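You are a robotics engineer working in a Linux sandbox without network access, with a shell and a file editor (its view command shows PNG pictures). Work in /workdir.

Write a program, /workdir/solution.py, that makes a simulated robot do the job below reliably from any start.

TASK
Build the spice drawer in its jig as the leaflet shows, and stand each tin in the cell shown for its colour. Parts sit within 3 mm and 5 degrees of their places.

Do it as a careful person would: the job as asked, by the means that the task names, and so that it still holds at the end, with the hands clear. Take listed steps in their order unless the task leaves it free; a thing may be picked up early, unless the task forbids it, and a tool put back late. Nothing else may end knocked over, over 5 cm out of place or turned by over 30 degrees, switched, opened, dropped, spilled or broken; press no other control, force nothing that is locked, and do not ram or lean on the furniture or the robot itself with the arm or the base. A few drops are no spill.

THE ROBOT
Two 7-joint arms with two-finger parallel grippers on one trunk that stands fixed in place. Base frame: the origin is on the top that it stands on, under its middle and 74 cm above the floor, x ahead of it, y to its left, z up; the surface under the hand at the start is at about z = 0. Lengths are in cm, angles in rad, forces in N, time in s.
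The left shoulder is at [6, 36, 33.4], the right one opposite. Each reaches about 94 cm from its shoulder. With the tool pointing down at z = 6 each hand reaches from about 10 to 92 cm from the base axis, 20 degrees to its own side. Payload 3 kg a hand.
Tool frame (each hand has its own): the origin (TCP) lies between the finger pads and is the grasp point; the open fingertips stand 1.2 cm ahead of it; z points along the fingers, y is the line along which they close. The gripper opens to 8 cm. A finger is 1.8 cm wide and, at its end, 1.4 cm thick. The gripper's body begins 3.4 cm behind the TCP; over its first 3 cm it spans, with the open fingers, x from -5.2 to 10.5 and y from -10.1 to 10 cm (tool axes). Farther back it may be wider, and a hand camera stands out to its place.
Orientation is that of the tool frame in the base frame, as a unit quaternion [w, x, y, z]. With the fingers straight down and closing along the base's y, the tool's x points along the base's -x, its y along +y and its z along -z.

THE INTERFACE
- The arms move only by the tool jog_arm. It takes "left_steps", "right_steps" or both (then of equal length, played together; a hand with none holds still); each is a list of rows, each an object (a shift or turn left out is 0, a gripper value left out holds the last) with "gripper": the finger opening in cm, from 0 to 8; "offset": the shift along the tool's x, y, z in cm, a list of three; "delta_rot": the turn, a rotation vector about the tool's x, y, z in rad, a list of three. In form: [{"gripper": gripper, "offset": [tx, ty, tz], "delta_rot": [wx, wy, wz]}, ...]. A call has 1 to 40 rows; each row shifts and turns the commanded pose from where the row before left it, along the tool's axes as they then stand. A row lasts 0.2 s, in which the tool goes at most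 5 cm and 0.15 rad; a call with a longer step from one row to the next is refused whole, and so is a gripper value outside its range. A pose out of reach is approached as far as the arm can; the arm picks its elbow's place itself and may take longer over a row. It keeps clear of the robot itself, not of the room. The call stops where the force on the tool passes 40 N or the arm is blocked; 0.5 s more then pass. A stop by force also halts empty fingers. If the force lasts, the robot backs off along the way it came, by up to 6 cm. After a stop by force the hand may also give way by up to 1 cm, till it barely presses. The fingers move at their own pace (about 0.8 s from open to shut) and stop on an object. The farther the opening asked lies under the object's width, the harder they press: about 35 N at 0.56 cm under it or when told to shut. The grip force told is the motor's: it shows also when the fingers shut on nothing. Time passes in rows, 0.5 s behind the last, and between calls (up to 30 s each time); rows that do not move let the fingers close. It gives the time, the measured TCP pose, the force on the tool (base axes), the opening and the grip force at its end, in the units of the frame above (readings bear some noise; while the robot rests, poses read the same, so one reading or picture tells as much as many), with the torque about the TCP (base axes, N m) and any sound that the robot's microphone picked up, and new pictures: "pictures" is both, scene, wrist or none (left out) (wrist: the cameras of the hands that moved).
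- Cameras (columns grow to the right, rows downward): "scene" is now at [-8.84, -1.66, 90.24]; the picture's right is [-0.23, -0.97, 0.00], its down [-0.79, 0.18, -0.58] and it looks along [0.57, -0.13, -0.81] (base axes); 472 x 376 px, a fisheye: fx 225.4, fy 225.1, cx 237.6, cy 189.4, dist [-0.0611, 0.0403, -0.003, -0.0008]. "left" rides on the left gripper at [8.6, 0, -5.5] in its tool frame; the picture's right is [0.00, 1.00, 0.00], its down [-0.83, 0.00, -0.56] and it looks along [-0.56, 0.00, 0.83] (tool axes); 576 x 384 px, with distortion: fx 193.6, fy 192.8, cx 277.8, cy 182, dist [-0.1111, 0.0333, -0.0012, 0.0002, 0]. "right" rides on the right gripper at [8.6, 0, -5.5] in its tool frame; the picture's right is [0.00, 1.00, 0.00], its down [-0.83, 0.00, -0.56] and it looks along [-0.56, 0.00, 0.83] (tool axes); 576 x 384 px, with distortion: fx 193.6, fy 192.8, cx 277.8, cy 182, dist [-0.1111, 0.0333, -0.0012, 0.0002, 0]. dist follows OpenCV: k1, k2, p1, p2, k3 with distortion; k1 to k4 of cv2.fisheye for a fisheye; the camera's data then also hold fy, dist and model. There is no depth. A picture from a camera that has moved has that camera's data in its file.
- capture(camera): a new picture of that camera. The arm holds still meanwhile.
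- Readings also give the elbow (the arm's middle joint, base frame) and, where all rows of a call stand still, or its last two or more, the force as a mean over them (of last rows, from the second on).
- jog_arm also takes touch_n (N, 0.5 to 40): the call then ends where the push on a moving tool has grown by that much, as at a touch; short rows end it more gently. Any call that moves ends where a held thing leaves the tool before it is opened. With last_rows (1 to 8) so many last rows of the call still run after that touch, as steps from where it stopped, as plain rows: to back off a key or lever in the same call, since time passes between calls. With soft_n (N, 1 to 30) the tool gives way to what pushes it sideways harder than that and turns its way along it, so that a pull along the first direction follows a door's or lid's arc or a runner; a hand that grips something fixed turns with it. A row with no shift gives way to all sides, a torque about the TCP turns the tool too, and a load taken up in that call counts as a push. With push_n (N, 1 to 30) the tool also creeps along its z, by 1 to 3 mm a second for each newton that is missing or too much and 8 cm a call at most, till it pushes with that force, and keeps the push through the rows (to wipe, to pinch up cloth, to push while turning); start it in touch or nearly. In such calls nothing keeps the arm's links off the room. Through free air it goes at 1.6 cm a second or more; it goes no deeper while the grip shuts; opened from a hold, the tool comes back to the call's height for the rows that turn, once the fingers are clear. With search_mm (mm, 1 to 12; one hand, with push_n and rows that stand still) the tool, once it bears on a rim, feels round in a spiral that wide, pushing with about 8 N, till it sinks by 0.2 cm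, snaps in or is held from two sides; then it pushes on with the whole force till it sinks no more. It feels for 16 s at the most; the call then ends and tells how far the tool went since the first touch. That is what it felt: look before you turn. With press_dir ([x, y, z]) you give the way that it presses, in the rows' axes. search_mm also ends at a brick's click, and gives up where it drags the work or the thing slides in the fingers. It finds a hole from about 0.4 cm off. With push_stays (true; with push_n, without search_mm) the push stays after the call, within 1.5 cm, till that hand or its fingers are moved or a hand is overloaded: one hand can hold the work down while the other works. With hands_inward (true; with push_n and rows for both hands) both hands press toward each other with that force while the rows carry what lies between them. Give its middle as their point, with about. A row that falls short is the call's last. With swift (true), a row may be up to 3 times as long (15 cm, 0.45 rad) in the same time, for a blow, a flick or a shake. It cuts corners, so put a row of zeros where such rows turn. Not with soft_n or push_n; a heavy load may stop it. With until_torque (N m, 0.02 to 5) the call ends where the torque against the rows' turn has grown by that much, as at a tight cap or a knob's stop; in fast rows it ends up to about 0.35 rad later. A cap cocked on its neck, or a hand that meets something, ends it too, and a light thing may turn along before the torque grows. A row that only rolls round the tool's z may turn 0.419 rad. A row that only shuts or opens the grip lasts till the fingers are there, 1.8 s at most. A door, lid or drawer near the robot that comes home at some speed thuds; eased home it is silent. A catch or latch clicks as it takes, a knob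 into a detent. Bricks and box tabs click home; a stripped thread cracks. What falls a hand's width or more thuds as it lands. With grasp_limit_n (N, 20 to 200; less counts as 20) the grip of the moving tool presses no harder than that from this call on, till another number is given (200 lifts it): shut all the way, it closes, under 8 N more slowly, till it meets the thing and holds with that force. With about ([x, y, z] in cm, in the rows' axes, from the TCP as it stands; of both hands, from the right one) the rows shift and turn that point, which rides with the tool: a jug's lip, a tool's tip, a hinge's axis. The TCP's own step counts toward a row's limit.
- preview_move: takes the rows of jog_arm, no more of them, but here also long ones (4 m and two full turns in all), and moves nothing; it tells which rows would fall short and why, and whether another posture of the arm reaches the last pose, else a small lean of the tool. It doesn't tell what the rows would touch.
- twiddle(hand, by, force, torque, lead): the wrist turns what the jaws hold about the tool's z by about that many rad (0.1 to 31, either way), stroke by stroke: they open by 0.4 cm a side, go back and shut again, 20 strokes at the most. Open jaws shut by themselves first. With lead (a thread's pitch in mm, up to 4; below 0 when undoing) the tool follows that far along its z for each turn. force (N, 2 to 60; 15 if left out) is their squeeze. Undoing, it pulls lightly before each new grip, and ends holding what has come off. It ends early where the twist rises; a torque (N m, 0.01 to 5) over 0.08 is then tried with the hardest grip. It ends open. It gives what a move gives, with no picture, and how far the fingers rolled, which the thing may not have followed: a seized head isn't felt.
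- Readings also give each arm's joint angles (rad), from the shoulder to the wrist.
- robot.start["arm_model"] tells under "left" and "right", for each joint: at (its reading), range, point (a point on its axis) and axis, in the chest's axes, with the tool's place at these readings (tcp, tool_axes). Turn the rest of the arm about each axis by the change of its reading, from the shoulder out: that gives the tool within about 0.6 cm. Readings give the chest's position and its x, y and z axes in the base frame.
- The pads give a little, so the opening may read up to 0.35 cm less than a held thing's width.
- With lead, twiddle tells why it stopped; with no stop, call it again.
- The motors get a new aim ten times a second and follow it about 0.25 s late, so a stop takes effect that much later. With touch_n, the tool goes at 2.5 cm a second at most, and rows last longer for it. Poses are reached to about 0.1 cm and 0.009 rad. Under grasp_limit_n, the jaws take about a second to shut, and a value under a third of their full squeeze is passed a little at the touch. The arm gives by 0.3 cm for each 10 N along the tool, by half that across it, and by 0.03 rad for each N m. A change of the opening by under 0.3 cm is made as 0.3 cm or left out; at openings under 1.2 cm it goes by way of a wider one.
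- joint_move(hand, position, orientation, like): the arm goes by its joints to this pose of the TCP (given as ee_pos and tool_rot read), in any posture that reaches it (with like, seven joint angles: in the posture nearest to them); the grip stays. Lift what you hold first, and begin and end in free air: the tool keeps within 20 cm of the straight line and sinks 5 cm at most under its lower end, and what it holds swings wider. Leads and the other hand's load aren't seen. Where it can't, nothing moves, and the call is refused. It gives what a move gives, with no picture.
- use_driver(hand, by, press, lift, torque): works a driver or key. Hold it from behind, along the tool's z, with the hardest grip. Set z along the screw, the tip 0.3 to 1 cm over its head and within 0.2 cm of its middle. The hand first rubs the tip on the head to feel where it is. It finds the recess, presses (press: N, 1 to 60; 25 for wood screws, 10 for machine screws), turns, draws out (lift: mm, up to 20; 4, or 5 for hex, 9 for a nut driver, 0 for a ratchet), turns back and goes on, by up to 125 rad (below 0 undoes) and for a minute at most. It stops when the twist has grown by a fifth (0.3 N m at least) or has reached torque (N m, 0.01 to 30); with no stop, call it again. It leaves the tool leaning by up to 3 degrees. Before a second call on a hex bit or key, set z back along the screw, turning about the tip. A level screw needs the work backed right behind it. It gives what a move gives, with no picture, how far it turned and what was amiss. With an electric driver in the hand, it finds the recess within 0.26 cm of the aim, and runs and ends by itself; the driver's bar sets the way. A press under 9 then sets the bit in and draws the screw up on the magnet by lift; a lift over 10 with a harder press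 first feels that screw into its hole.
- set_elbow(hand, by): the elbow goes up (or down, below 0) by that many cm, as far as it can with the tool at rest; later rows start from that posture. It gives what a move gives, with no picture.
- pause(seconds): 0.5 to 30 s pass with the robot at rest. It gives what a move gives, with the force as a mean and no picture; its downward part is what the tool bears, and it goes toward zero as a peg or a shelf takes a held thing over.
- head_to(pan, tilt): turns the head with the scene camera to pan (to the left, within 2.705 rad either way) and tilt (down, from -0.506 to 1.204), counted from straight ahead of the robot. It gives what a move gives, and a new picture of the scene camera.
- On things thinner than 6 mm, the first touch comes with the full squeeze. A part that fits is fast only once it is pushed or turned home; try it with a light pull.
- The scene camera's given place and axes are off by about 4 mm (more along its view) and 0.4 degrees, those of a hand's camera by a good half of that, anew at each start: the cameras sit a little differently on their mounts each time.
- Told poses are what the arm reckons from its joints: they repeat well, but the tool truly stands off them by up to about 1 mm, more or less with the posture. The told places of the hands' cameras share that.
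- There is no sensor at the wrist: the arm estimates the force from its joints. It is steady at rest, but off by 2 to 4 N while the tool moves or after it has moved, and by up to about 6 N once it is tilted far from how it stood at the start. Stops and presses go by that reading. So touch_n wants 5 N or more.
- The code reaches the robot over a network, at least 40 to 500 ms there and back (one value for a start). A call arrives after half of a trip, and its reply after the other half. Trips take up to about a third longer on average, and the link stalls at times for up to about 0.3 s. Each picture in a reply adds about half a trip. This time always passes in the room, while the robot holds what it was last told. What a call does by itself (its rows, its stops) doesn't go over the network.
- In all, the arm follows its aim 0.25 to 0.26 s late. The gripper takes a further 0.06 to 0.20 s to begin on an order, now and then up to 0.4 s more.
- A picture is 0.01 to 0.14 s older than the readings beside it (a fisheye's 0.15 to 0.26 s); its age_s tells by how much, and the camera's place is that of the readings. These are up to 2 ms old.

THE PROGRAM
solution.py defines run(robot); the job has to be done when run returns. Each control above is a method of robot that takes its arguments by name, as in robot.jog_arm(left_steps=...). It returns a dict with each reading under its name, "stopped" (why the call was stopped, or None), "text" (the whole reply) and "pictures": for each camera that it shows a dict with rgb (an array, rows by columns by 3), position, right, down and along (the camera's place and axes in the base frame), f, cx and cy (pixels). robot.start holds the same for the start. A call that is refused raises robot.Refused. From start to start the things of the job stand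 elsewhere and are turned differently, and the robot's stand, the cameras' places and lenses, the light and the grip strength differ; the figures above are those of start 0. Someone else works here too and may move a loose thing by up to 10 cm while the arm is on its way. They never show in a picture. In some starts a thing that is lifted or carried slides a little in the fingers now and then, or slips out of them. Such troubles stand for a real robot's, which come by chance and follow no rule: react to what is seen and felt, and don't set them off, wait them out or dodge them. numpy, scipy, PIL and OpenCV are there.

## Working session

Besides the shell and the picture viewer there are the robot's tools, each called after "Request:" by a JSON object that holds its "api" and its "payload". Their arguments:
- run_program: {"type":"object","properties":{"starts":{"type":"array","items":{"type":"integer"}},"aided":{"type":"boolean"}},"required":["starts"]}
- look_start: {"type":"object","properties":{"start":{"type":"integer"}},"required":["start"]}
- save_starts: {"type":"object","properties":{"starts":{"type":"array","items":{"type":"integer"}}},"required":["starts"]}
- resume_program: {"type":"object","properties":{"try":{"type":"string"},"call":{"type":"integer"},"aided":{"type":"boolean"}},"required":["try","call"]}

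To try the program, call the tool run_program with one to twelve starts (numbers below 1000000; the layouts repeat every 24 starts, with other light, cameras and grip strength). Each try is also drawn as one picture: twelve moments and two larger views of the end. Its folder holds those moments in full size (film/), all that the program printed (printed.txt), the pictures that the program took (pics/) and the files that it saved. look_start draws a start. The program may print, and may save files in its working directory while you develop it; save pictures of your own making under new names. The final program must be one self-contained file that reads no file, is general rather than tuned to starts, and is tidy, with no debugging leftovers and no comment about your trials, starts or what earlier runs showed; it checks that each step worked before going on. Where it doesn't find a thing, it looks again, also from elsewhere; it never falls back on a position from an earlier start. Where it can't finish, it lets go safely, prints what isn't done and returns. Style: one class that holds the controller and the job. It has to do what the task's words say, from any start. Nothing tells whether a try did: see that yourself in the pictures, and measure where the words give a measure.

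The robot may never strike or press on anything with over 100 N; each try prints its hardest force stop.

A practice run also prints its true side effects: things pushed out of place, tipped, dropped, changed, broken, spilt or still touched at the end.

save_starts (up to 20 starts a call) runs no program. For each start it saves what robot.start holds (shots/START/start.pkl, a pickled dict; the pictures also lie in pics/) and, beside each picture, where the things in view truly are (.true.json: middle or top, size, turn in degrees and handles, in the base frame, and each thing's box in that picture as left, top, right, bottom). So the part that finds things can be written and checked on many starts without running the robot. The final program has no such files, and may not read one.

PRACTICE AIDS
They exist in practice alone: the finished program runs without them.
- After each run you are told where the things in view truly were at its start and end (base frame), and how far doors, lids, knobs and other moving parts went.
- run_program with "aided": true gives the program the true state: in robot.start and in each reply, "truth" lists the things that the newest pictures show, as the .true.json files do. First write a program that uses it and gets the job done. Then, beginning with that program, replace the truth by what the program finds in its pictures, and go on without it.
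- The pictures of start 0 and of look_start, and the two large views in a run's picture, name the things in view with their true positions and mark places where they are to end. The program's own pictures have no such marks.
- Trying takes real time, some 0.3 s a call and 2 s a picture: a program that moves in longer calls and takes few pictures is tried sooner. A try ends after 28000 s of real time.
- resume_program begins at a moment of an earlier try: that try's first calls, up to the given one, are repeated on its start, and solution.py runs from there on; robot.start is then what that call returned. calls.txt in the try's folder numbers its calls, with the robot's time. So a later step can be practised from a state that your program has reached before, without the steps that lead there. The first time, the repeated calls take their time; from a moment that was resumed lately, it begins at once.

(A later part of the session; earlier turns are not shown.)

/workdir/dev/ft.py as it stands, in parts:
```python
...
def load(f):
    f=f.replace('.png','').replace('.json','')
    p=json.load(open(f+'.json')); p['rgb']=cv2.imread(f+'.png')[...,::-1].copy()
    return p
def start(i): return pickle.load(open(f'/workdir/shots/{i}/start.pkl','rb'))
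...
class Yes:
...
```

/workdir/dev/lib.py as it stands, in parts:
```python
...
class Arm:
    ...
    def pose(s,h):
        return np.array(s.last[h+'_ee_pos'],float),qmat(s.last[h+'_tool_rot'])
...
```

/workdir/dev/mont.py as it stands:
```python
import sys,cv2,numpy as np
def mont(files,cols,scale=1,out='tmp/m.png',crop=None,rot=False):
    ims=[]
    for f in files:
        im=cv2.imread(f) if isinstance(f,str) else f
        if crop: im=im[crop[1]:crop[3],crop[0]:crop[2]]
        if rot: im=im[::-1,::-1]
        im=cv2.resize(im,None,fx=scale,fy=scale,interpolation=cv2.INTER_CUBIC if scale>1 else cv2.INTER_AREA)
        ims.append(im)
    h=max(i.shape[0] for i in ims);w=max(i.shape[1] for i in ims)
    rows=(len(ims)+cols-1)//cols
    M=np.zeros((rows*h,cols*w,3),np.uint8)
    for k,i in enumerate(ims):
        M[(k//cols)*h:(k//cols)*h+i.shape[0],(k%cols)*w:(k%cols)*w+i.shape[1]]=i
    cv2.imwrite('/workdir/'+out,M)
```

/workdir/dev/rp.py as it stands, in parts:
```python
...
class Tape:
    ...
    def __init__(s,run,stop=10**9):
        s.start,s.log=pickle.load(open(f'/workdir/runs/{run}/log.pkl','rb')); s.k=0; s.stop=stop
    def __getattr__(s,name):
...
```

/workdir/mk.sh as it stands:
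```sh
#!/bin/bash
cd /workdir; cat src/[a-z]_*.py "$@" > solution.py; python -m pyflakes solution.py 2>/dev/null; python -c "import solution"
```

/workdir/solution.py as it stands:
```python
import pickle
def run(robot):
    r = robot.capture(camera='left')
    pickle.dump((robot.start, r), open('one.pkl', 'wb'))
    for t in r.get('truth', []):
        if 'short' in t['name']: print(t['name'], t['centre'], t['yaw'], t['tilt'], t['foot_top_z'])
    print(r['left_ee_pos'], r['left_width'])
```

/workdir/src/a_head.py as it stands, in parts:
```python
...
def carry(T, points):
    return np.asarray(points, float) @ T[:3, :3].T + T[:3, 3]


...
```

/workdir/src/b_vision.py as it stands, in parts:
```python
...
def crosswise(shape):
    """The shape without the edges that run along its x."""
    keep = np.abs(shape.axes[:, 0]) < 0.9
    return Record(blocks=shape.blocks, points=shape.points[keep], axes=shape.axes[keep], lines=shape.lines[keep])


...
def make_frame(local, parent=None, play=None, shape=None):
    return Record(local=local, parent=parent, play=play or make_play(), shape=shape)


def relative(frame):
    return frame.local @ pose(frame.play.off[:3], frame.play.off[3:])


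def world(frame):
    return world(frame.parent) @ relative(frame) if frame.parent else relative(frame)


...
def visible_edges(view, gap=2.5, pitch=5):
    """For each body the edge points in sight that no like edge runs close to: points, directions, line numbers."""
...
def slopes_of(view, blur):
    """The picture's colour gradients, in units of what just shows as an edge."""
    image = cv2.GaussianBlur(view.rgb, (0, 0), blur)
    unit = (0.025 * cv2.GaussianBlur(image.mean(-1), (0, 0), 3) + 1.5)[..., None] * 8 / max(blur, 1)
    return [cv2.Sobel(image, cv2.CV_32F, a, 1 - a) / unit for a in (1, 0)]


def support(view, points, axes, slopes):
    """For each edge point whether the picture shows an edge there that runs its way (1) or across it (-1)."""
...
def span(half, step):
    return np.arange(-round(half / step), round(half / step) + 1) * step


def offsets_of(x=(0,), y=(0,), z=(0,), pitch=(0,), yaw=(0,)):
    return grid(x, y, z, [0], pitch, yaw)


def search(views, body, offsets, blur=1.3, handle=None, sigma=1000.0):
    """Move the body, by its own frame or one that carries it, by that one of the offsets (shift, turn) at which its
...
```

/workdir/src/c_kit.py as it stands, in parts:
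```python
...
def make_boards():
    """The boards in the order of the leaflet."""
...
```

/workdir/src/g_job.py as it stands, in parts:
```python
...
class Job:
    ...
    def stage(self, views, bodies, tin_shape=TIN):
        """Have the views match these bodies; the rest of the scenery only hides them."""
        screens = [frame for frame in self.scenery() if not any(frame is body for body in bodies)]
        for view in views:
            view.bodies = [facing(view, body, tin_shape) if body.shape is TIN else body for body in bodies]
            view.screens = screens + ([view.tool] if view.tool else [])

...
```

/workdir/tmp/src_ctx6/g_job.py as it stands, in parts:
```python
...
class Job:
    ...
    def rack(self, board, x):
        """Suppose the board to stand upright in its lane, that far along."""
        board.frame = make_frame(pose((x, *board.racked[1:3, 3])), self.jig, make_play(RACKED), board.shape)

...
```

```bash
cd /workdir && ./mk.sh dev/spy.py; ls runs/*/log.pkl | wc -l; ls -la runs/*/log.pkl | awk '{print $5/1e6, $9}' | tail -70 | tr '\n' ' ' | sed 's#runs/##g; s#/log.pkl##g'; ls runs/070_start164 runs/070_start164/pics | head; cat src/b_vision.py
```

```text
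105
24.9285 025_start36 28.0077 025_start38 28.4403 025_start44 18.2731 026_start26 23.2914 026_start44 1.98498 027_start26 36.8669 029_start48 40.2367 029_start54 39.3786 029_start57 39.3095 030_start61 37.639 030_start64 39.9963 030_start67 31.8336 030_start68 33.6957 030_start69 33.6151 032_start74 6.45451 035_start78 9.99268 036_start78 9.31259 037_start74 16.0181 038_start74 16.7573 039_start74 40.7928 040_start77 19.3828 040_start82 13.5432 042_start87 21.3241 042_start88 39.1467 042_start90 29.4776 042_start91 40.5414 043_start100 38.2812 043_start103 5.63979 045_start87 12.3524 046_start88 1.0711 047_start96 8.83252 048_start88 7.22707 049_start88 17.7 050_start102 40.7158 050_start103 40.5335 050_start104 27.2101 050_start93 30.2379 050_start96 28.558 051_start101 14.6808 051_start103 16.4473 051_start96 31.5273 052_start101 15.8388 052_start93 13.8501 052_start96 29.1132 053_start93 7.52397 054_start96 6.28092 055_start102 10.4473 056_start93 10.7876 057_start93 40.2834 058_start108 39.5645 058_start111 40.447 058_start112 40.4878 058_start114 30.6339 059_start107 32.1764 059_start113 31.8358 059_start116 39.6546 060_start118 39.6519 060_start119 39.6026 060_start126 38.9164 061_start132 38.4072 061_start134 38.3705 061_start135 39.9619 061_start136 39.663 061_start140 5.5767 062_start134 4.87351 063_start134 3.51667 064_start134 4.4503 065_start130 38.8073 066_start144 53.4567 069_start164 runs/070_start164:
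calls.txt
film
film.png
one.pkl
pics
printed.txt
solution.py

runs/070_start164/pics:

# ---------------------------------------------------------------- shapes, and frames that carry them

def within(points, boxes):
    p = points[..., None, :]
    return ((p > boxes[:, :, 0]) & (p < boxes[:, :, 1])).all(-1).any(-1)


def merged_blocks(full, planes):
    """A few boxes that cover the full cells of a grid."""
    left, blocks = full.copy(), []
    while left.any():
        low = np.argwhere(left)[0]
        high = low + 1
        for a in range(3):
            while high[a] < full.shape[a] and full[tuple(map(slice, low, high + np.eye(3, dtype=int)[a]))].all():
                high[a] += 1
        left[tuple(map(slice, low, high))] = False
        blocks.append([(planes[a][low[a]], planes[a][high[a]]) for a in range(3)])
    return np.array(blocks)


def make_shape(solids, cuts=(), vague=(), spacing=0.2):
    """Boxes (x0, x1, y0, y1, z0, z1) less some cuts: the solid blocks, and points along the edges.

    Tiny edges, and those inside the vague boxes, are only roughly known and are left out."""
    solids, cuts, vague = (np.sort(np.array(b, float).reshape(-1, 3, 2)) for b in (solids, cuts, vague))
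    planes = [np.unique(np.r_[solids, cuts][:, a].round(3)) for a in range(3)]
    centres = np.stack(np.meshgrid(*[(p[1:] + p[:-1]) / 2 for p in planes], indexing='ij'), -1)
    full = within(centres, solids) & ~within(centres, cuts)
    points, axes, lines = [], [], []
    for a in range(3):
        b, c = (a + 1) % 3, (a + 2) % 3
        cells = np.pad(full, 1).transpose(a, b, c)[1:-1]
        corner = cells[:, 1:, 1:] ^ cells[:, :-1, 1:] ^ cells[:, 1:, :-1] ^ cells[:, :-1, :-1]
        for j, k in zip(*np.nonzero(corner.any(0))):
            for low, high in planes[a][np.flatnonzero(np.diff(np.r_[0, corner[:, j, k], 0]))].reshape(-1, 2):
                p = np.empty((max(3, int((high - low) / spacing) - 1), 3))
                p[:, a] = np.linspace(low, high, len(p) + 2)[1:-1]
                p[:, b], p[:, c] = planes[b][j], planes[c][k]
                p = p[~within(p, vague) & (high - low > 0.2)]
                points.append(p)
                axes.append(np.tile(np.eye(3)[a], (len(p), 1)))
                lines.append(np.full(len(p), len(lines)))
    points, axes, lines = map(np.concatenate, (points, axes, lines))
    return Record(blocks=merged_blocks(full, planes), points=points, axes=axes, lines=lines)


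def crosswise(shape):
    """The shape without the edges that run along its x."""
    keep = np.abs(shape.axes[:, 0]) < 0.9
    return Record(blocks=shape.blocks, points=shape.points[keep], axes=shape.axes[keep], lines=shape.lines[keep])


def make_play(sigma=0.0):
    """How far a frame stands off its supposed pose (shift, turn), and how far it may."""
    return Record(off=np.zeros(6), sigma=np.zeros(6) + sigma)


def make_frame(local, parent=None, play=None, shape=None):
    return Record(local=local, parent=parent, play=play or make_play(), shape=shape)


def relative(frame):
    return frame.local @ pose(frame.play.off[:3], frame.play.off[3:])


def world(frame):
    return world(frame.parent) @ relative(frame) if frame.parent else relative(frame)


def rebase(frame, sigma=None):
    """Take the frame's present pose as its supposed one."""
    frame.local, frame.play.off = relative(frame), np.zeros(6)
    if sigma is not None:
        frame.play.sigma = np.zeros(6) + sigma


def chain(frame):
    return [frame] + chain(frame.parent) if frame else []


def meets(body, eye, points):
    """On the way from the eye (0) to each point (1) and on: where the body is met."""
    back = inverse(world(body))
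    eye = carry(back, eye)
    rates, first = 1 / ((carry(back, points) - eye).T.copy() + 1e-9), np.full(len(points), np.inf)
    for low, high in (body.shape.blocks + [0.01, -0.01] - eye[:, None]).transpose(0, 2, 1)[..., None]:
        a, b = low * rates, high * rates
        enter, leave = np.minimum(a, b).max(0), np.maximum(a, b).min(0)
        first = np.where((enter < leave) & (leave > 0) & (enter < first), enter, first)
    return first


# ---------------------------------------------------------------- pictures

def told_pose(picture):
    T = pose(picture['position'])
    T[:3, :3] = Rotation.from_matrix(np.c_[picture['right'], picture['down'], picture['along']]).as_matrix()
    return T


def make_view(picture, camera, tool=None):
    """A picture with its camera's frame, the bodies to match in it, and the screens that only stand in the way."""
    return Record(rgb=picture['rgb'].astype(np.float32), camera=camera, tool=tool, bodies=[],
                  screens=[tool] if tool else [], fisheye=picture.get('model') == 'fisheye',
                  focal=np.array([picture['f'], picture.get('fy', picture['f'])]),
                  centre=np.array([picture['cx'], picture['cy']]), dist=np.array(picture['dist'], float))


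def eye_of(view):
    return world(view.camera)[:3, 3]


def project(view, points):
    x, y, z = np.moveaxis(carry(inverse(world(view.camera)), points), -1, 0)
    if view.fisheye:
        r = np.hypot(x, y) + 1e-9
        angle = np.minimum(np.arctan2(r, z), 1.5)
        gain = angle * np.polyval(np.r_[view.dist[::-1], 1], angle ** 2) / r
        return np.stack([x * gain, y * gain], -1) * view.focal + view.centre
    k1, k2, p1, p2, k3 = view.dist
    z = np.maximum(z, 0.2 * np.hypot(x, y) + 1e-6)
    x, y = x / z, y / z
    r2 = x * x + y * y
    gain = 1 + r2 * (k1 + r2 * (k2 + r2 * k3))
    return np.stack([x * gain + 2 * p1 * x * y + p2 * (r2 + 2 * x * x),
                     y * gain + 2 * p2 * x * y + p1 * (r2 + 2 * y * y)], -1) * view.focal + view.centre


def sample(image, pixels):
    """The image's values at an array of pixel places."""
    flat = pixels.reshape(-1, 2).astype(np.float32)
    grid = np.pad(flat, ((0, 1024 - len(flat) % 1024), (0, 0))).reshape(-1, 1024, 2)
    values = cv2.remap(image, grid, None, cv2.INTER_LINEAR, borderMode=cv2.BORDER_REPLICATE)
    return values.reshape(-1, image.shape[2])[:len(flat)].reshape(*pixels.shape[:-1], image.shape[2])


def in_picture(view, pixels):
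    inside = ((pixels > 4) & (pixels < np.array(view.rgb.shape[1::-1]) - 5)).all(-1)
    if view.fisheye:
        inside &= np.linalg.norm((pixels - view.centre) / view.focal, axis=-1) < 0.98
    return inside


def sees(view, points):
    seen, eye = in_picture(view, project(view, points)), eye_of(view)
    for body in view.bodies + view.screens:
        seen[seen] = meets(body, eye, points[seen]) >= 1
    return seen


def edge_normals(view, points, axes):
    """Where edge points lie in the picture, and the direction across the edge there."""
    pixels = project(view, points)
    along = project(view, points + 0.01 * axes) - pixels
    along /= np.linalg.norm(along, axis=-1, keepdims=True) + 1e-12
    return pixels, along[..., ::-1] * [1, -1]


def visible_edges(view, gap=2.5, pitch=5):
    """For each body the edge points in sight that no like edge runs close to: points, directions, line numbers."""
    found = []
    for body in view.bodies:
        T = world(body)
        points, axes = carry(T, body.shape.points), body.shape.axes @ T[:3, :3].T
        rays = points - eye_of(view)
        broadside = np.abs((rays * axes).sum(1)) < 0.96 * np.linalg.norm(rays, axis=1)
        index = np.flatnonzero(sees(view, points) & broadside)
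        found.append((index, *edge_normals(view, points[index], axes[index])))
    pixels, normals = (np.concatenate([f[i] for f in found]) for i in (1, 2))
    i, j = cKDTree(pixels).query_pairs(gap + 2.5, output_type='ndarray').T
    apart = np.abs(((pixels[j] - pixels[i]) * normals[i]).sum(1))
    close = (apart > 0.7) & (apart < gap) & (np.abs((normals[i] * normals[j]).sum(1)) > 0.9)
    alone = ~np.isin(np.arange(len(pixels)), np.r_[i[close], j[close]])
    edges = []
    for body, (index, pixels, _) in zip(view.bodies, found):
        keep, alone = alone[:len(index)], alone[len(index):]
        cells = np.c_[body.shape.lines[index], pixels // pitch][keep]
        index = index[keep][np.unique(cells, axis=0, return_index=True)[1]]
        edges.append((body.shape.points[index], body.shape.axes[index], body.shape.lines[index]))
    return edges


def snap(view, pixels, normals, reach):
    """The offset along each normal to the likeliest colour step, and how far to trust it (0 to 1)."""
    steps = np.arange(-reach - 3, reach + 3.01, 0.5)
    normals = normals[:, None, None]
    across = pixels[:, None, None] + normals * steps[:, None, None]
    strip = sample(view.rgb, across + normals[..., ::-1] * [1, -1] * np.array([[-1.5], [0], [1.5]])).mean(2)
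    slope = 2 * np.linalg.norm(gaussian_filter1d(strip, 1.6, axis=1, order=1, mode='nearest'), axis=-1)
    clear = slope / (0.025 * strip.mean((1, 2)) + 1.5)[:, None]
    peak = (slope >= np.roll(slope, 1, 1)) & (slope >= np.roll(slope, -1, 1)) & (np.abs(steps) <= reach)
    best = (peak * np.sqrt(clear) * np.exp(-(steps / reach) ** 2)).argmax(1).clip(1, len(steps) - 2)
    row = np.arange(len(pixels))
    before, top, after = (slope[row, best + k] for k in (-1, 0, 1))
    offset = steps[best] + 0.25 * ((after - before) / np.maximum(2 * top - before - after, 1e-6)).clip(-1, 1)
    return offset, peak[row, best] * ((clear[row, best] - 0.6) / 2).clip(0, 1)


def slopes_of(view, blur):
    """The picture's colour gradients, in units of what just shows as an edge."""
    image = cv2.GaussianBlur(view.rgb, (0, 0), blur)
    unit = (0.025 * cv2.GaussianBlur(image.mean(-1), (0, 0), 3) + 1.5)[..., None] * 8 / max(blur, 1)
    return [cv2.Sobel(image, cv2.CV_32F, a, 1 - a) / unit for a in (1, 0)]


def support(view, points, axes, slopes):
    """For each edge point whether the picture shows an edge there that runs its way (1) or across it (-1)."""
    pixels, normals = edge_normals(view, points, axes)
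    du, dv = (sample(s, pixels) for s in slopes)
    across = np.linalg.norm(du * normals[..., :1] + dv * normals[..., 1:], axis=-1)
    along = np.linalg.norm(du * normals[..., 1:] - dv * normals[..., :1], axis=-1)
    return in_picture(view, pixels) * (across - along) / (np.hypot(across, along) + 1)


def grid(*ranges):
    return np.stack(np.meshgrid(*ranges, indexing='ij'), -1).reshape(-1, len(ranges)).astype(float)


def span(half, step):
    return np.arange(-round(half / step), round(half / step) + 1) * step


def offsets_of(x=(0,), y=(0,), z=(0,), pitch=(0,), yaw=(0,)):
    return grid(x, y, z, [0], pitch, yaw)


def search(views, body, offsets, blur=1.3, handle=None, sigma=1000.0):
    """Move the body, by its own frame or one that carries it, by that one of the offsets (shift, turn) at which its
    edges show best. Offsets beyond sigma need clear evidence."""
    handle = handle or body
    T, turns = world(handle), Rotation.from_rotvec(offsets[:, 3:]).as_matrix().transpose(0, 2, 1)
    inner, total = inverse(T) @ world(body), -0.4 * np.log1p(((offsets / sigma) ** 2).sum(1))
    for view in views:
        points, axes, lines = next(e for b, e in zip(view.bodies, visible_edges(view, 1, 7)) if b is body)
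        points, axes, slopes = carry(inner, points), axes @ inner[:3, :3].T, slopes_of(view, blur)
        for part in np.array_split(np.arange(len(offsets)), 1 + len(offsets) * len(points) // 300000):
            total[part] += support(view, carry(T, points @ turns[part] + offsets[part, None, :3]),
                                   axes @ turns[part] @ T[:3, :3].T, slopes) @ np.bincount(lines)[lines] ** -0.5
    best = offsets[total.argmax()]
    rebase(handle)
    handle.local = handle.local @ pose(best[:3], best[3:])
    return total.max()


def fit(views, plays, reaches=(4, 3, 2)):
    """Adjust the plays till the bodies' edges lie on those in the views. Leaves each body's share of found edges."""
    plays = list({id(play): play for play in plays}.values())
    slots = {id(play): slice(6 * k, 6 * k + 6) for k, play in enumerate(plays)}
    prior = np.concatenate([np.maximum(play.sigma, 1e-6) for play in plays]) ** -2.0
    for reach in reaches:
        matches = []
        for view in views:
            for body, (points, axes, lines) in zip(view.bodies, visible_edges(view)):
                body.hits = []
                if len(points):
                    T = world(body)
                    pixels, normals = edge_normals(view, carry(T, points), axes @ T[:3, :3].T)
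                    offset, trust = snap(view, pixels, normals, reach)
                    crowd = 1 + np.bincount(lines)[lines] / 6
                    matches.append((view, body, points, pixels + normals * offset[:, None], normals, trust, crowd))
        for last in (False, False, True):
            H, g = np.diag(prior), -prior * np.concatenate([play.off for play in plays])
            for view, body, points, goals, normals, trust, crowd in matches:
                points = carry(world(body), points)
                pixels = project(view, points)
                miss = ((goals - pixels) * normals).sum(1)
                rate = ((project(view, points + 0.001 * np.eye(3)[:, None]) - pixels) * normals).sum(-1).T / 0.001
                J = np.zeros((len(points), len(prior)))
                for sign, frames in ((1, chain(body)), (-1, chain(view.camera))):
                    for frame in (f for f in frames if id(f.play) in slots):
                        T = world(frame)
                        J[:, slots[id(frame.play)]] += sign * np.c_[
                            rate @ T[:3, :3] @ pose(turn=-frame.play.off[3:])[:3, :3],
                            np.cross(points - T[:3, 3], rate) @ T[:3, :3]]
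                weight = 2 * trust / crowd / (1 + (miss / (0.35 * reach)) ** 2)
                H += J.T @ (J * weight[:, None])
                g += J.T @ (weight * miss)
                if last:
                    body.hits.extend((np.abs(miss) < 1.2) & (trust > 0.15))
            step = np.linalg.solve(H, g)
            for play in plays:
                play.off += step[slots[id(play)]]


def found_share(*bodies):
    hits = [hit for body in bodies for hit in body.hits]
    return sum(hits) / max(len(hits), 15)


def edge_merit(views):
    """How well the edges of the views' bodies show, from 0 to 1."""
    shown = []
    for view in views:
        for body, (points, axes, _) in zip(view.bodies, visible_edges(view, 1, 3)):
            if len(points):
                T = world(body)
                offset, trust = snap(view, *edge_normals(view, carry(T, points), axes @ T[:3, :3].T), 3)
                shown.extend(np.sqrt(trust) * np.exp(-offset ** 2))
    return sum(shown) / (len(shown) + 8 * len(views))
```

```bash
cd /workdir && python -c "
import pickle,cv2,numpy as np
st,r=pickle.load(open('runs/070_start164/one.pkl','rb'))
im=r['pictures']['left']['rgb'][::-1,::-1,::-1]
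cv2.imwrite('tmp/m.png',cv2.resize(im,None,fx=1.8,fy=1.8,interpolation=cv2.INTER_CUBIC))"; cat dev/hb.py | head -40; cat dev/harvest.py; cat dev/ft.py
```

```text
"""hb.py pattern [mod k]: run match_around on harvested looks for boards"""
import sys; A=sys.argv; sys.argv=['x']; __name__='x'
exec(open('/workdir/dev/hm.py').read())
fs=sorted(glob.glob('/workdir/tmp/h/'+A[1]+'.pkl'),key=lambda f:(f.rsplit('_',1)[0],int(f.rsplit('_',1)[1][:-4])))
if len(A)>2: fs=fs[int(A[3])::int(A[2])]
for f in fs:
    job,views,thing,point,T=harvested(f)
    if thing is None or thing.shape is TIN: continue
    if thing.lane is None: thing.lane=world(job.jig)@thing.racked
    t0=time.process_time()
    P,m=job.match_around(thing,point); mid=(P@middle_of(thing))[:3,3]
    L=[t for tr in pickle.load(open(f,'rb'))[4] for t in tr if thing.name.split()[-1] in t['name'] or thing.name[:5] in t['name']]
    near=min(L or [dict(name='?',centre=[0,0,0])],key=lambda t:np.linalg.norm(np.array(t['centre'])-mid))
    d=np.linalg.norm(np.array(near['centre'])-mid)
    print(os.path.basename(f)[9:-4],thing.name[:10],len(views),'m %.2f'%m,np.round(globals().get('PARTS',[0]),2),mid.round(1),'t%.0f'%np.degrees(np.arccos(P[2,2])),'|','%.1f'%d,'t',near.get('tilt'),'%.0fs'%(time.process_time()-t0),flush=True)
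"""harvest.py RUN... : replay with the run's own solution.py; pickle state, views and truth at each match_around"""
import sys, pickle, cv2, contextlib, io, numpy as np
class Done(BaseException): pass
for run_ in sys.argv[1:]:
    G = {'__name__': 'sol'}; exec(compile(open(f'/workdir/runs/{run_}/solution.py').read(), 'solution.py', 'exec'), G)
    class Tape:
        class Refused(Exception): pass
        def __init__(s): s.start, s.log = pickle.load(open(f'/workdir/runs/{run_}/log.pkl', 'rb')); s.k = 0
        def __getattr__(s, name):
            def call(**kw):
                if s.k >= len(s.log): raise Done()
                n, _, r = s.log[s.k]
                if n != name: print(run_, 'DIVERGED at', s.k + 1, n, name, file=sys.stderr); raise Done()
                s.k += 1
                if isinstance(r, str): raise s.Refused(r)
                for p in r.get('pictures', {}).values():
                    if p['rgb'].ndim < 3: p['rgb'] = cv2.imdecode(p['rgb'], 1)
                return r
            return call
    look = G['Job'].look_around
    def look_around(job, point):
        views = look(job, point); f = sys._getframe(1); thing = f.f_locals.get('thing')
        state = {k: v for k, v in vars(job).items() if k != 'robot' and not callable(v)}
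        keep = [v.rgb for v in views]
        for v in views: v.rgb = v.rgb.astype(np.uint8)
        truths = [r['truth'] for _, _, r in job.robot.log[-14:] if isinstance(r, dict) and 'truth' in r]
        pickle.dump((state, views, thing and thing.name, point, truths), open(f'/workdir/tmp/h/{run_}_{job.robot.n}.pkl', 'wb'))
        for v, k in zip(views, keep): v.rgb = k
        return views
    G['Job'].look_around = look_around
    with contextlib.redirect_stdout(io.StringIO()):
        try: G['run'](G['Spy'](Tape()))
        except Done: pass
import sys,glob,json,os,pickle,time; sys.path.insert(0,'/workdir/dev')
exec(compile(''.join(open(_f).read() for _f in sorted(glob.glob('/workdir/src/[a-z]_*.py'))),'/workdir/solution.py','exec'))
from mont import mont
np.set_printoptions(precision=3,suppress=True,linewidth=170)
def load(f):
    f=f.replace('.png','').replace('.json','')
    p=json.load(open(f+'.json')); p['rgb']=cv2.imread(f+'.png')[...,::-1].copy()
    return p
def start(i): return pickle.load(open(f'/workdir/shots/{i}/start.pkl','rb'))
def told_mount(d,h):
    T=pose(d[h+'_ee_pos']); T[:3,:3]=Rotation.from_matrix(np.array(d['arm_model'][h]['tool_axes']).T).as_matrix()
    return inverse(T)@told_pose(d['pictures'][h])
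def handview(f,M,mp,w,sig=(.05,.05,.05,.0015,.0015,.0015)):
    p=load(f); tool=make_frame(told_pose(p)@inverse(M),play=make_play(sig),shape=gripper_shape(w))
    v=make_view(p,make_frame(M,tool,mp),tool); v.name=f
    return v
def sceneview(f):
    p=load(f) if isinstance(f,str) else f
    return make_view(p,make_frame(told_pose(p),play=make_play((.4,.4,.5,.005,.005,.005))))
def overlay(v,s=2,reach=3,rot=True):
    im=cv2.resize(np.clip(v.rgb,0,255).astype(np.uint8)[...,::-1],None,fx=s,fy=s,interpolation=cv2.INTER_CUBIC)
    for b,(P,A,L) in zip(v.bodies,visible_edges(v) if v.bodies else []):
        if not len(P): continue
        T=world(b); px,n=edge_normals(v,carry(T,P),A@T[:3,:3].T); o,t=snap(v,px,n,reach)
        for a,nn,oo,tt in zip(px,n,o,t):
            c=(0,255,0) if abs(oo)<1.2 and tt>.15 else (0,0,255) if tt>.15 else (255,0,0)
            f=lambda q:tuple(int(round(x*16)) for x in (q+.5)*s-.5)
            cv2.circle(im,f(a),18,c,-1,cv2.LINE_AA,4)
            if tt>.15: cv2.line(im,f(a),f(a+nn*oo),(0,255,255),1,cv2.LINE_AA,4)
    return im[::-1,::-1].copy() if rot and not v.fisheye else im
def edge_table(views,shape,reach=4,minn=8):
    D={}
    for v in views:
        for b,(P,A,L) in zip(v.bodies,visible_edges(v)):
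            if b.shape is not shape or not len(P): continue
            T=world(b); W=carry(T,P); px,n=edge_normals(v,W,A@T[:3,:3].T); o,t=snap(v,px,n,reach)
            rate=((project(v,W+0.001*np.eye(3)[:,None])-px)*n).sum(-1).T/0.001@T[:3,:3]
            for k in range(len(P)):
                if t[k]>.2: D.setdefault(L[k],[]).append(np.r_[rate[k],o[k],t[k]])
    for l,r in sorted(D.items()):
        r=np.array(r)
        if len(r)<minn: continue
        x=np.zeros(3)
        for _ in range(8):
            w=r[:,4]/(1+((r[:,3]-r[:,:3]@x)/.7)**2); H=r[:,:3].T@(r[:,:3]*w[:,None])+np.eye(3)*60; x=np.linalg.solve(H,r[:,:3].T@(w*r[:,3]))
        P=shape.points[shape.lines==l]
        print('xyz'[shape.axes[shape.lines==l][0].argmax()],np.round(P.mean(0),2),len(r),'shift',np.round(x,2),'sd',np.round(np.sqrt(np.diag(np.linalg.inv(H))),2),'mad %.2f'%np.median(np.abs(r[:,3]-r[:,:3]@x)))
JY={6:-3,13:-3,14:-3,15:-3,16:-3,17:-3,19:-3,5:2,9:2,0:17,3:17,11:17,7:27}
def JJ(i):
    i%=24
    return (25. if i in (8,17) else 30.),float(JY.get(i,7))
RECS={int(f.split('start')[1].split('/')[0]):f for f in sorted(glob.glob('/workdir/runs/01[12]_start*/rec.pkl'))}
def rec(i):
    r=pickle.load(open(RECS[i],'rb')); mp={h:make_play((.17,.17,.17,.003,.003,.003)) for h in ('left','right')}; V=[]
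    for tag,h,p,w,ql,qr in r['pics']:
        if h=='scene': v=sceneview(p)
        else:
            M=told_mount(r['start'],h); tool=make_frame(told_pose(p)@inverse(M),play=make_play((.05,.05,.05,.0015,.0015,.0015)),shape=gripper_shape(max(w,.1)))
            v=make_view(p,make_frame(M,tool,mp[h]),tool)
        v.tag=tag; v.hand=h; v.q={'left':ql,'right':qr}; V.append(v)
    return r,V,mp
def bgr(v): 
    im=v.rgb.astype(np.uint8)[...,::-1]
    return im if v.fisheye else im[::-1,::-1]
def calib(i):
    r,V,mp=rec(i); jig=make_frame(pose((*JJ(i),0)),play=make_play((1,1,0,0,0,.01)),shape=DRAWER); face=make_frame(np.eye(4),jig,shape=FACE); fx=make_frame(np.eye(4),jig,shape=FIXTURES)
    for v in V: v.bodies=[jig,face]; v.screens+=[fx]
    W=[v for v in V if not v.fisheye]
    fit(W,[jig.play,*mp.values()]+[v.tool.play for v in W],(6,4,3,2))
    fit(V[:1],[V[0].camera.play],(4,3,2))
    return r,V,mp,jig
def plane(v,o,u,w,nu,nv):
    g=np.asarray(o,float)+np.arange(nu)[None,:,None]*np.asarray(u,float)+np.arange(nv)[:,None,None]*np.asarray(w,float)
    return sample(v.rgb,project(v,g)).astype(np.uint8)[...,::-1].copy()
class Yes:
    class Refused(Exception): pass
    def preview_move(s, **k): return {'text': 'fine'}
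def state(name):
    job = Job.__new__(Job); vars(job).update(pickle.load(open(f'/workdir/tmp/st_{name}.pkl', 'rb'))); job.robot = Yes()
    for t in job.tins:
        t.shape = TIN
        if t.frame: t.frame.shape = TIN
    return job
```

View /workdir/tmp/m.png

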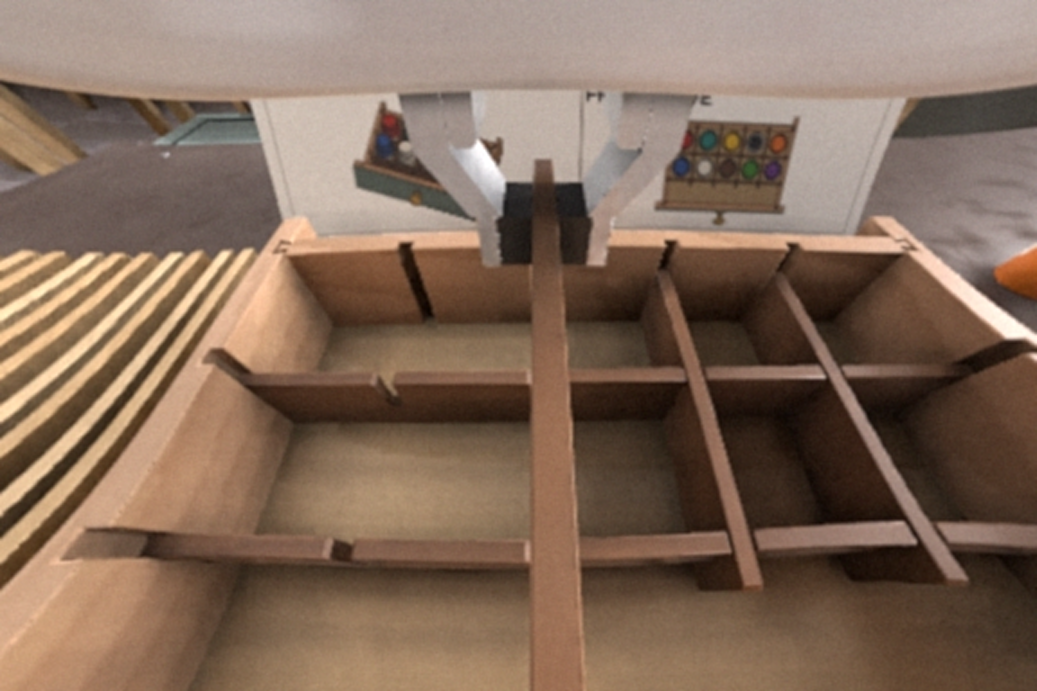

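```bash
cd /workdir && mkdir -p tmp/rk && cat > dev/harvest3.py <<'E'
"""harvest3.py RUN... : pickle state and view at each sight_racked"""
import sys, pickle, cv2, contextlib, io, numpy as np
class Done(BaseException): pass
for run_ in sys.argv[1:]:
    G = {'__name__': 'sol'}; exec(compile(open(f'/workdir/runs/{run_}/solution.py').read(), 'solution.py', 'exec'), G)
    class Tape:
        class Refused(Exception): pass
        def __init__(s): s.start, s.log = pickle.load(open(f'/workdir/runs/{run_}/log.pkl', 'rb')); s.k = 0
        def __getattr__(s, name):
            def call(**kw):
                if s.k >= len(s.log) or all(b.done for b in G['JOB'].boards): raise Done()
                n, _, r = s.log[s.k]
                if n != name: print(run_, 'DIVERGED at', s.k + 1, n, name, file=sys.stderr); raise Done()
                s.k += 1
                if isinstance(r, str): raise s.Refused(r)
                for p in r.get('pictures', {}).values():
                    if p['rgb'].ndim < 3: p['rgb'] = cv2.imdecode(p['rgb'], 1)
                return r
            return call
    look = G['Job'].look
    def look2(job, hand, *a):
        view = look(job, hand, *a); f = sys._getframe(1)
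        if f.f_code.co_name == 'sight_racked':
            state = {k: v for k, v in vars(job).items() if k != 'robot' and not callable(v)}
            keep = view.rgb; view.rgb = keep.astype(np.uint8)
            pickle.dump((state, view, f.f_locals['board'].name, f.f_locals['along'], job.robot.truth), open(f'/workdir/tmp/rk/{run_}_{job.robot.n}.pkl', 'wb'))
            view.rgb = keep
        return view
    G['Job'].look = look2
    with contextlib.redirect_stdout(io.StringIO()):
        try: G['run'](G['Spy'](Tape()))
        except Done: pass
E
export OMP_NUM_THREADS=1 OPENBLAS_NUM_THREADS=1
(timeout 560 python dev/harvest3.py 069_start164 066_start144 061_start132 061_start134 061_start135 061_start136 061_start140 058_start108 043_start100 &
timeout 560 python dev/harvest3.py 060_start118 060_start119 060_start126 058_start111 058_start112 058_start114 059_start107 059_start113 059_start116 043_start103; wait); ls tmp/rk | wc -l; sed -n 1,30p dev/hm.py
```

```text
109
"""hm.py pattern [mod k]: run match_around on harvested looks"""
import sys; sys.path.insert(0,'/workdir/dev')
exec(open('/workdir/dev/ft.py').read())
_s=open('/workdir/src/f_fallen.py').read()
exec(compile(_s.replace("    return T @ inverse(middle_of(thing))","    globals()['PARTS']=(edges,cover(T))\n    return T @ inverse(middle_of(thing))"),'ff','exec'))
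NAMES='paprika sage turmeric pepper mace juniper salt cloves basil sumac'.split()
def harvested(f):
    st,views,name,point,truths=pickle.load(open(f,'rb'))
    job=Job.__new__(Job); vars(job).update(st); job.robot=Yes()
    for t in job.tins:
        vars(t).setdefault("ousted", [])
        t.shape=TIN
        if t.frame: t.frame.shape=TIN
    for b,n in zip(job.boards,make_boards()):
        b.shape=n.shape
        if b.frame: b.frame.shape=n.shape
    for v in views: v.rgb=v.rgb.astype(np.float32)
    job.look_around=lambda p: views
    thing=next((t for t in job.boards+job.tins if t.name==name),None)
    T={}
    for tr in truths:
        for t in tr: T[t['name']]=t
    return job,views,thing,np.array(point[:2]),T
def spice(job,t): return NAMES[[x.name for x in job.tins].index(t.name)]
if __name__=='__main__':
    fs=sorted(glob.glob('/workdir/tmp/h/'+sys.argv[1]+'.pkl'),key=lambda f:(f.rsplit('_',1)[0],int(f.rsplit('_',1)[1][:-4])))
    if len(sys.argv)>2: fs=fs[int(sys.argv[3])::int(sys.argv[2])]
    for f in fs:
        job,views,thing,point,T=harvested(f)
        if thing is None or thing.shape is not TIN: continue
```

```bash
cd /workdir && cat > dev/rk.py <<'E'
import sys; A=sys.argv; sys.argv=['x']
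exec(open('/workdir/dev/ft.py').read())
def racked(f):
    st,view,name,along,truth=pickle.load(open(f,'rb'))
    job=Job.__new__(Job); vars(job).update(st); job.robot=Yes()
    for t in job.tins:
        t.shape=TIN
        if t.frame: t.frame.shape=TIN
    for b,n in zip(job.boards,make_boards()):
        b.shape=n.shape
        if b.frame: b.frame.shape=n.shape
    view.rgb=view.rgb.astype(np.float32)
    return job,view,next(b for b in job.boards if b.name==name),along,truth
def profile(job,view,board,x,xs):
    job.rack(board,x); job.stage([view],[board.frame])
    search([view], board.frame, offsets_of(y=span(0.25, 0.05)), 1.0)
    body=make_frame(pose(), board.frame, shape=crosswise(board.shape)); view.bodies=[body]
    T=world(body); points,axes,lines=visible_edges(view,1,7)[0]; slopes=slopes_of(view,1.0)
    if not len(points): return 0*xs,0
    offs=np.c_[xs,0*xs,0*xs]
    return support(view,carry(T,points+offs[:,None]),np.broadcast_to(axes@T[:3,:3].T,(len(xs),)+axes.shape),slopes)@np.bincount(lines)[lines]**-0.5,len(set(lines))
if __name__=='__main__':
  for f in sorted(glob.glob('/workdir/tmp/rk/*.pkl')):
    job,view,board,along,truth=racked(f); x=relative(board.frame)[0,3]
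    xs=span(10,0.05); s,n=profile(job,view,board,x,xs)
    near=np.abs(xs)<=1.5; k=np.where(near,s,-9).argmax(); far=np.abs(xs-xs[k])>0.5; j=np.where(far,s,-9).argmax()
    print(os.path.basename(f)[:-4].replace('_start','_'),board.name[:5]+board.name[-1],n,'%.2f@%.2f'%(s[k],xs[k]),'%.2f@%.2f'%(s[j],xs[j]),'!!' if s[j]>s[k]-0.3 else '',end=' | ')
E
export OMP_NUM_THREADS=1; python dev/rk.py
```

```text
058_111_120 backk 16 7.51@0.15 6.91@-5.85  | 058_111_145 rear r 27 17.22@0.30 17.49@6.35 !! | 058_111_170 frontr 26 15.92@0.30 16.25@6.30 !! | 058_111_195 short1 4 3.77@0.15 1.49@-5.85  | 058_111_224 short2 6 4.76@0.05 4.66@-8.55 !! | 058_111_251 short3 6 3.43@0.00 1.74@-7.15  | 058_111_261 short3 5 3.29@0.00 0.99@9.40  | 058_111_290 short4 7 4.35@0.15 0.86@2.30  | 058_111_300 short4 5 4.88@-0.05 1.35@-3.85  | 058_111_58 left e 13 7.39@0.05 2.63@6.20  | 058_111_89 righte 16 9.76@0.10 6.61@-6.15  | 058_112_123 backk 18 6.02@0.15 8.08@-5.90 !! | 058_112_152 rear r 25 20.39@0.35 20.09@6.35  | 058_112_177 frontr 25 18.47@0.30 19.21@6.30 !! | 058_112_204 short1 4 3.08@0.25 1.48@-3.60  | 058_112_232 short2 6 5.83@-0.05 4.74@-3.75  | 058_112_261 short3 3 1.71@0.05 0.39@-2.50  | 058_112_271 short3 6 3.89@0.05 2.99@7.00  | 058_112_302 short4 3 1.97@0.10 0.51@-1.75  | 058_112_312 short4 6 4.54@-0.10 3.24@7.55  | 058_112_58 left e 13 8.24@0.05 3.76@-5.95  | 058_112_91 righte 14 7.46@0.15 3.51@-0.55  | 058_114_132 backk 15 8.61@0.10 6.07@-5.90  | 058_114_157 rear r 26 15.17@0.10 12.09@6.10  | 058_114_186 frontr 25 14.83@0.05 13.81@6.05  | 058_114_211 short1 4 3.59@0.05 1.02@-0.80  | 058_114_240 short2 4 3.92@-0.15 0.84@-9.20  | 058_114_269 short3 3 -0.36@-0.15 0.14@-6.65 !! | 058_114_279 short3 4 2.26@-0.05 1.33@-9.50  | 058_114_306 short4 3 -0.45@-0.20 1.07@-5.35 !! | 058_114_316 short4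 4 1.79@0.00 0.87@-8.05  | 058_114_58 left e 12 7.54@0.10 2.71@-6.00  | 058_114_89 righte 8 4.30@0.30 4.81@6.25 !! | 058_114_99 righte 13 8.41@0.05 5.96@5.80  | 060_118_102 righte 13 7.74@0.10 5.88@5.80  | 060_118_131 backk 15 8.74@0.05 7.06@-5.95  | 060_118_160 rear r 25 15.86@0.15 14.40@6.15  | 060_118_189 frontr 25 15.72@0.00 13.70@6.00  | 060_118_214 short1 3 2.69@0.10 0.24@-5.95  | 060_118_245 short2 4 2.93@-0.15 0.65@-8.05  | 060_118_272 short3 3 0.17@-0.15 0.72@-5.10 !! | 060_118_282 short3 4 2.52@-0.10 0.71@-8.50  | 060_118_311 short4 3 2.02@-0.15 1.03@-5.45  | 060_118_321 short4 4 2.74@0.00 0.98@10.00  | 060_118_59 left e 14 9.73@0.00 3.61@6.10  | 060_118_92 righte 6 2.75@0.60 3.21@6.30 !! | 060_119_101 righte 13 7.26@0.00 5.99@5.70  | 060_119_130 backk 15 8.88@0.25 8.40@-5.70  | 060_119_155 rear r 24 4.81@0.30 6.39@6.30 !! | 060_119_182 frontr 24 11.63@0.15 12.74@6.20 !! | 060_119_211 short1 4 2.91@0.25 0.89@-9.05  | 060_119_242 short2 4 3.92@0.10 0.78@-9.95  | 060_119_273 short3 3 0.05@0.00 0.95@-2.85 !! | 060_119_283 short3 4 2.28@-0.05 0.68@-4.25  | 060_119_310 short4 3 -0.11@-0.10 0.78@-6.05 !! | 060_119_320 short4 4 1.80@0.00 0.38@-9.20  | 060_119_60 left e 11 8.57@0.15 2.32@-5.90  | 060_119_91 righte 6 3.59@0.00 4.34@6.30 !! | 060_126_116 backk 15 9.87@0.15 7.44@-5.85  | 060_126_141 rear r 26 17.61@0.20 16.21@6.15  | 060_126_166 frontr 26 17.59@0.15 16.43@6.15  | 060_126_195 short1 6 4.51@0.25 4.12@-7.90  | 060_126_226 short2 4 3.65@0.05 1.37@-10.00  | 060_126_253 short3 3 1.38@0.00 1.19@-5.05 !! | 060_126_263 short3 4 2.87@-0.05 1.50@7.50  | 060_126_292 short4 3 1.87@0.00 1.40@-5.00  | 060_126_302 short4 6 4.04@-0.10 3.42@-5.60  | 060_126_58 left e 12 7.59@0.05 3.26@6.10  | 060_126_87 righte 15 9.13@0.10 6.12@-6.10  | 061_132_126 backk 15 10.86@0.15 8.09@-5.85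  | 061_132_153 rear r 27 13.13@0.05 11.28@-5.90  | 061_132_180 frontr 25 16.99@0.05 12.78@-6.00  | 061_132_209 short1 4 3.02@0.00 0.94@-6.05  | 061_132_238 short2 4 4.07@-0.10 0.96@-4.15  | 061_132_267 short3 3 0.28@-0.10 1.04@-8.45 !! | 061_132_277 short3 4 2.72@0.00 1.20@8.30  | 061_132_306 short4 3 1.96@0.10 1.03@-4.40  | 061_132_316 short4 4 3.23@-0.05 1.04@-8.35  | 061_132_58 left e 11 9.65@0.10 3.94@6.75  | 061_132_87 righte 6 3.97@0.10 4.30@6.35 !! | 061_132_97 righte 13 9.38@0.05 6.70@5.70  | 061_134_119 backk 15 8.61@0.25 9.69@-5.75 !! | 061_134_59 left e 11 8.24@0.10 2.39@5.80  | 061_134_88 righte 13 6.04@0.15 4.20@5.70  | 066_144_128 backk 18 11.01@0.20 8.13@-5.80  | 066_144_153 rear r 25 19.28@-0.05 18.71@6.00  | 066_144_178 frontr 25 19.31@0.05 17.20@6.10  | 066_144_203 short1 6 4.46@0.00 4.52@-8.25 !! | 066_144_232 short2 4 2.71@0.00 0.72@-8.05  | 066_144_261 short3 4 2.81@0.00 1.20@-0.80  | 066_144_290 short4 3 1.75@-0.05 0.16@-0.80  | 066_144_60 left e 8 5.90@0.00 3.28@-5.20  | 066_144_70 left e 13 7.84@0.00 4.65@-6.10  | 066_144_99 righte 15 6.77@0.15 5.77@6.25  | 069_164_123 righte 7 3.59@0.00 3.36@-0.70 !! | 069_164_133 righte 15 8.04@0.15 5.08@-6.10  | 069_164_164 backk 15 8.91@0.05 6.40@-5.95  | 069_164_189 rear r 25 13.57@-0.05 13.38@5.90 !! | 069_164_225 rear r 25 18.06@0.00 13.19@-6.00  | 069_164_250 frontr 25 12.62@-0.10 11.91@5.85  | 069_164_285 frontr 25 15.82@0.05 14.54@6.00  | 069_164_314 short1 6 4.18@-0.10 3.67@-8.90  | 069_164_343 short2 4 3.13@-0.10 1.32@-8.55  | 069_164_375 short3 4 2.05@0.05 3.40@-5.25 !! | 069_164_385 short3 6 4.61@0.00 4.71@9.00 !! | 069_164_412 short4 3 1.38@0.05 1.24@-9.05 !! | 069_164_422 short4 4 3.22@-0.05 1.05@-7.00  | 069_164_58 left e 12 7.42@0.05 2.85@-0.75  | 069_164_94 left e 12 9.40@0.00 2.74@6.75  | 
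```

```bash
cd /workdir && sed -n 440,468p runs/068_start164/calls.txt | tr '\n' ';'; cat > solution.py <<'E'
import pickle
def run(robot):
    r = robot.capture(camera='left')
    pickle.dump((robot.start, r), open('one.pkl', 'wb'))
    for t in r.get('truth', []):
        if 'short' in t['name']: print(t['name'], t['centre'], t['yaw'], t['tilt'], t['foot_top_z'])
    print(robot.start['left_ee_pos'], robot.start['left_width'])
E
```

```text
440 764.5 s jog_arm;441 765.7 s jog_arm;442 765.8 s preview_move;443 770.3 s jog_arm;444 770.3 s capture;445 772.7 s jog_arm;446 774.3 s jog_arm;447 775.2 s jog_arm;448 775.3 s capture;449 777.5 s jog_arm;450 777.6 s preview_move;451 781.6 s jog_arm;452 781.6 s capture;453 784.5 s jog_arm;454 784.5 s capture;455 789.0 s jog_arm;456 789.1 s capture;457 790.4 s capture;458 795.8 s jog_arm;459 799.2 s jog_arm;460 800.0 s jog_arm;461 800.1 s preview_move;462 804.0 s jog_arm;463 805.2 s jog_arm;464 813.8 s jog_arm;465 814.5 s jog_arm;466 815.5 s jog_arm;467 816.9 s jog_arm;468 817.8 s jog_arm;
```

Request:
{"api": "resume_program", "payload": {"try": "068_start164", "call": 451, "aided": true}}

```text
start 164: the program ran to its end; ended at 782 s after 1 calls; force stops 1, the hardest at 40 N; side effects: none; picture: runs/071_start164/film.png
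truly, at the start (base frame, cm): drawer side middle [37.1, 28.5, 3.2], turned 0.0 degrees; drawer side middle [37.1, 32.2, 3.2], turned 0.0 degrees; drawer back middle [37.5, 35.9, 3.2], turned 0.0 degrees; long divider middle [37.5, 39.6, 2.4], turned 0.0 degrees; long divider middle [37.5, 43.3, 2.4], turned 0.0 degrees; short divider middle [29.0, 47.0, 2.4], turned 0.0 degrees; short divider middle [29.0, 50.7, 2.4], turned 0.0 degrees; short divider middle [45.9, 47.0, 2.4], turned 0.0 degrees; short divider middle [45.9, 50.7, 2.4], turned 0.0 degrees; paprika tin middle [9.6, -17.4, 3.5], turned 109.0 degrees; sage tin middle [37.0, -27.9, 3.5], turned -96.0 degrees; turmeric tin middle [27.3, -18.9, 3.5], turned -109.0 degrees; pepper tin middle [35.0, -16.2, 3.5], turned 92.0 degrees; mace tin middle [50.9, -25.0, 3.5], turned 64.0 degrees; juniper tin middle [42.7, -17.3, 3.5], turned 132.0 degrees; salt tin middle [17.6, -23.9, 3.5], turned -104.0 degrees
truly, at the end (base frame, cm): drawer side middle [39.7, 22.2, 3.4], turned 0.0 degrees; drawer side middle [39.7, -8.4, 3.4], turned 0.0 degrees; drawer back middle [47.7, 6.9, 3.4], turned -90.0 degrees; long divider middle [41.4, 6.9, 2.6], turned -90.0 degrees; long divider middle [35.4, 6.9, 2.6], turned -90.0 degrees; short divider middle [32.8, 47.0, 2.4], turned 0.0 degrees; short divider middle [29.0, 50.7, 2.4], turned 0.0 degrees; short divider middle [40.8, -2.1, 2.6], turned 0.0 degrees; short divider middle [40.8, 3.9, 2.6], turned 0.0 degrees; paprika tin middle [9.6, -17.4, 3.5], turned 109.0 degrees; sage tin middle [37.0, -27.9, 3.5], turned -96.0 degrees; turmeric tin middle [27.3, -18.9, 3.5], turned -109.0 degrees; pepper tin middle [35.0, -16.2, 3.5], turned 92.0 degrees; mace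 tin middle [50.9, -25.0, 3.5], turned 64.0 degrees; juniper tin middle [42.7, -17.3, 3.5], turned 132.0 degrees; salt tin middle [17.6, -23.9, 3.5], turned -104.0 degrees
short divider [32.8, 47.0, 2.4] 0.0 0 [0.6, 4.2]
short divider [29.0, 50.7, 2.4] 0.0 0 [0.6, 4.2]
short divider [40.8, -2.1, 2.6] 0.0 0 [0.8, 4.4]
short divider [40.8, 3.9, 2.6] 0.0 0 [0.8, 4.4]
[43.02, 9.9, 10.26] 0.72
```

Request:
{"api": "resume_program", "payload": {"try": "068_start164", "call": 459, "aided": true}}

```text
start 164: the program ran to its end; ended at 799 s after 1 calls; force stops 0; side effects: none; picture: runs/072_start164/film.png
truly, at the start (base frame, cm): drawer side middle [37.1, 28.5, 3.2], turned 0.0 degrees; drawer side middle [37.1, 32.2, 3.2], turned 0.0 degrees; drawer back middle [37.5, 35.9, 3.2], turned 0.0 degrees; long divider middle [37.5, 39.6, 2.4], turned 0.0 degrees; long divider middle [37.5, 43.3, 2.4], turned 0.0 degrees; short divider middle [29.0, 47.0, 2.4], turned 0.0 degrees; short divider middle [29.0, 50.7, 2.4], turned 0.0 degrees; short divider middle [45.9, 47.0, 2.4], turned 0.0 degrees; short divider middle [45.9, 50.7, 2.4], turned 0.0 degrees; paprika tin middle [9.6, -17.4, 3.5], turned 109.0 degrees; sage tin middle [37.0, -27.9, 3.5], turned -96.0 degrees; turmeric tin middle [27.3, -18.9, 3.5], turned -109.0 degrees; pepper tin middle [35.0, -16.2, 3.5], turned 92.0 degrees; mace tin middle [50.9, -25.0, 3.5], turned 64.0 degrees; juniper tin middle [42.7, -17.3, 3.5], turned 132.0 degrees; salt tin middle [17.6, -23.9, 3.5], turned -104.0 degrees
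truly, at the end (base frame, cm): drawer side middle [39.7, 22.2, 3.4], turned 0.0 degrees; drawer side middle [39.7, -8.4, 3.4], turned 0.0 degrees; drawer back middle [47.7, 6.9, 3.4], turned -90.0 degrees; long divider middle [41.4, 6.9, 2.6], turned -90.0 degrees; long divider middle [35.4, 6.9, 2.6], turned -90.0 degrees; short divider middle [32.8, 47.0, 2.4], turned 0.0 degrees; short divider middle [40.8, -2.1, 2.6], turned 0.0 degrees; short divider middle [40.8, 3.9, 2.6], turned 0.0 degrees; paprika tin middle [9.6, -17.4, 3.5], turned 109.0 degrees; sage tin middle [37.0, -27.9, 3.5], turned -96.0 degrees; turmeric tin middle [27.3, -18.9, 3.5], turned -109.0 degrees; pepper tin middle [35.0, -16.2, 3.5], turned 92.0 degrees; mace tin middle [50.9, -25.0, 3.5], turned 64.0 degrees; juniper tin middle [42.7, -17.3, 3.5], turned 132.0 degrees; salt tin middle [17.6, -23.9, 3.5], turned -104.0 degrees; cloves tin middle [38.1, -40.3, 3.5], turned -134.0 degrees
short divider [32.8, 47.0, 2.4] 0.0 0 [0.6, 4.2]
short divider [29.0, 50.7, 2.4] 0.0 0 [0.6, 4.2]
short divider [40.8, -2.1, 2.6] 0.0 0 [0.8, 4.4]
short divider [40.8, 3.9, 2.6] 0.0 0 [0.8, 4.4]
[42.81, 9.92, 13.88] 0.72
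```

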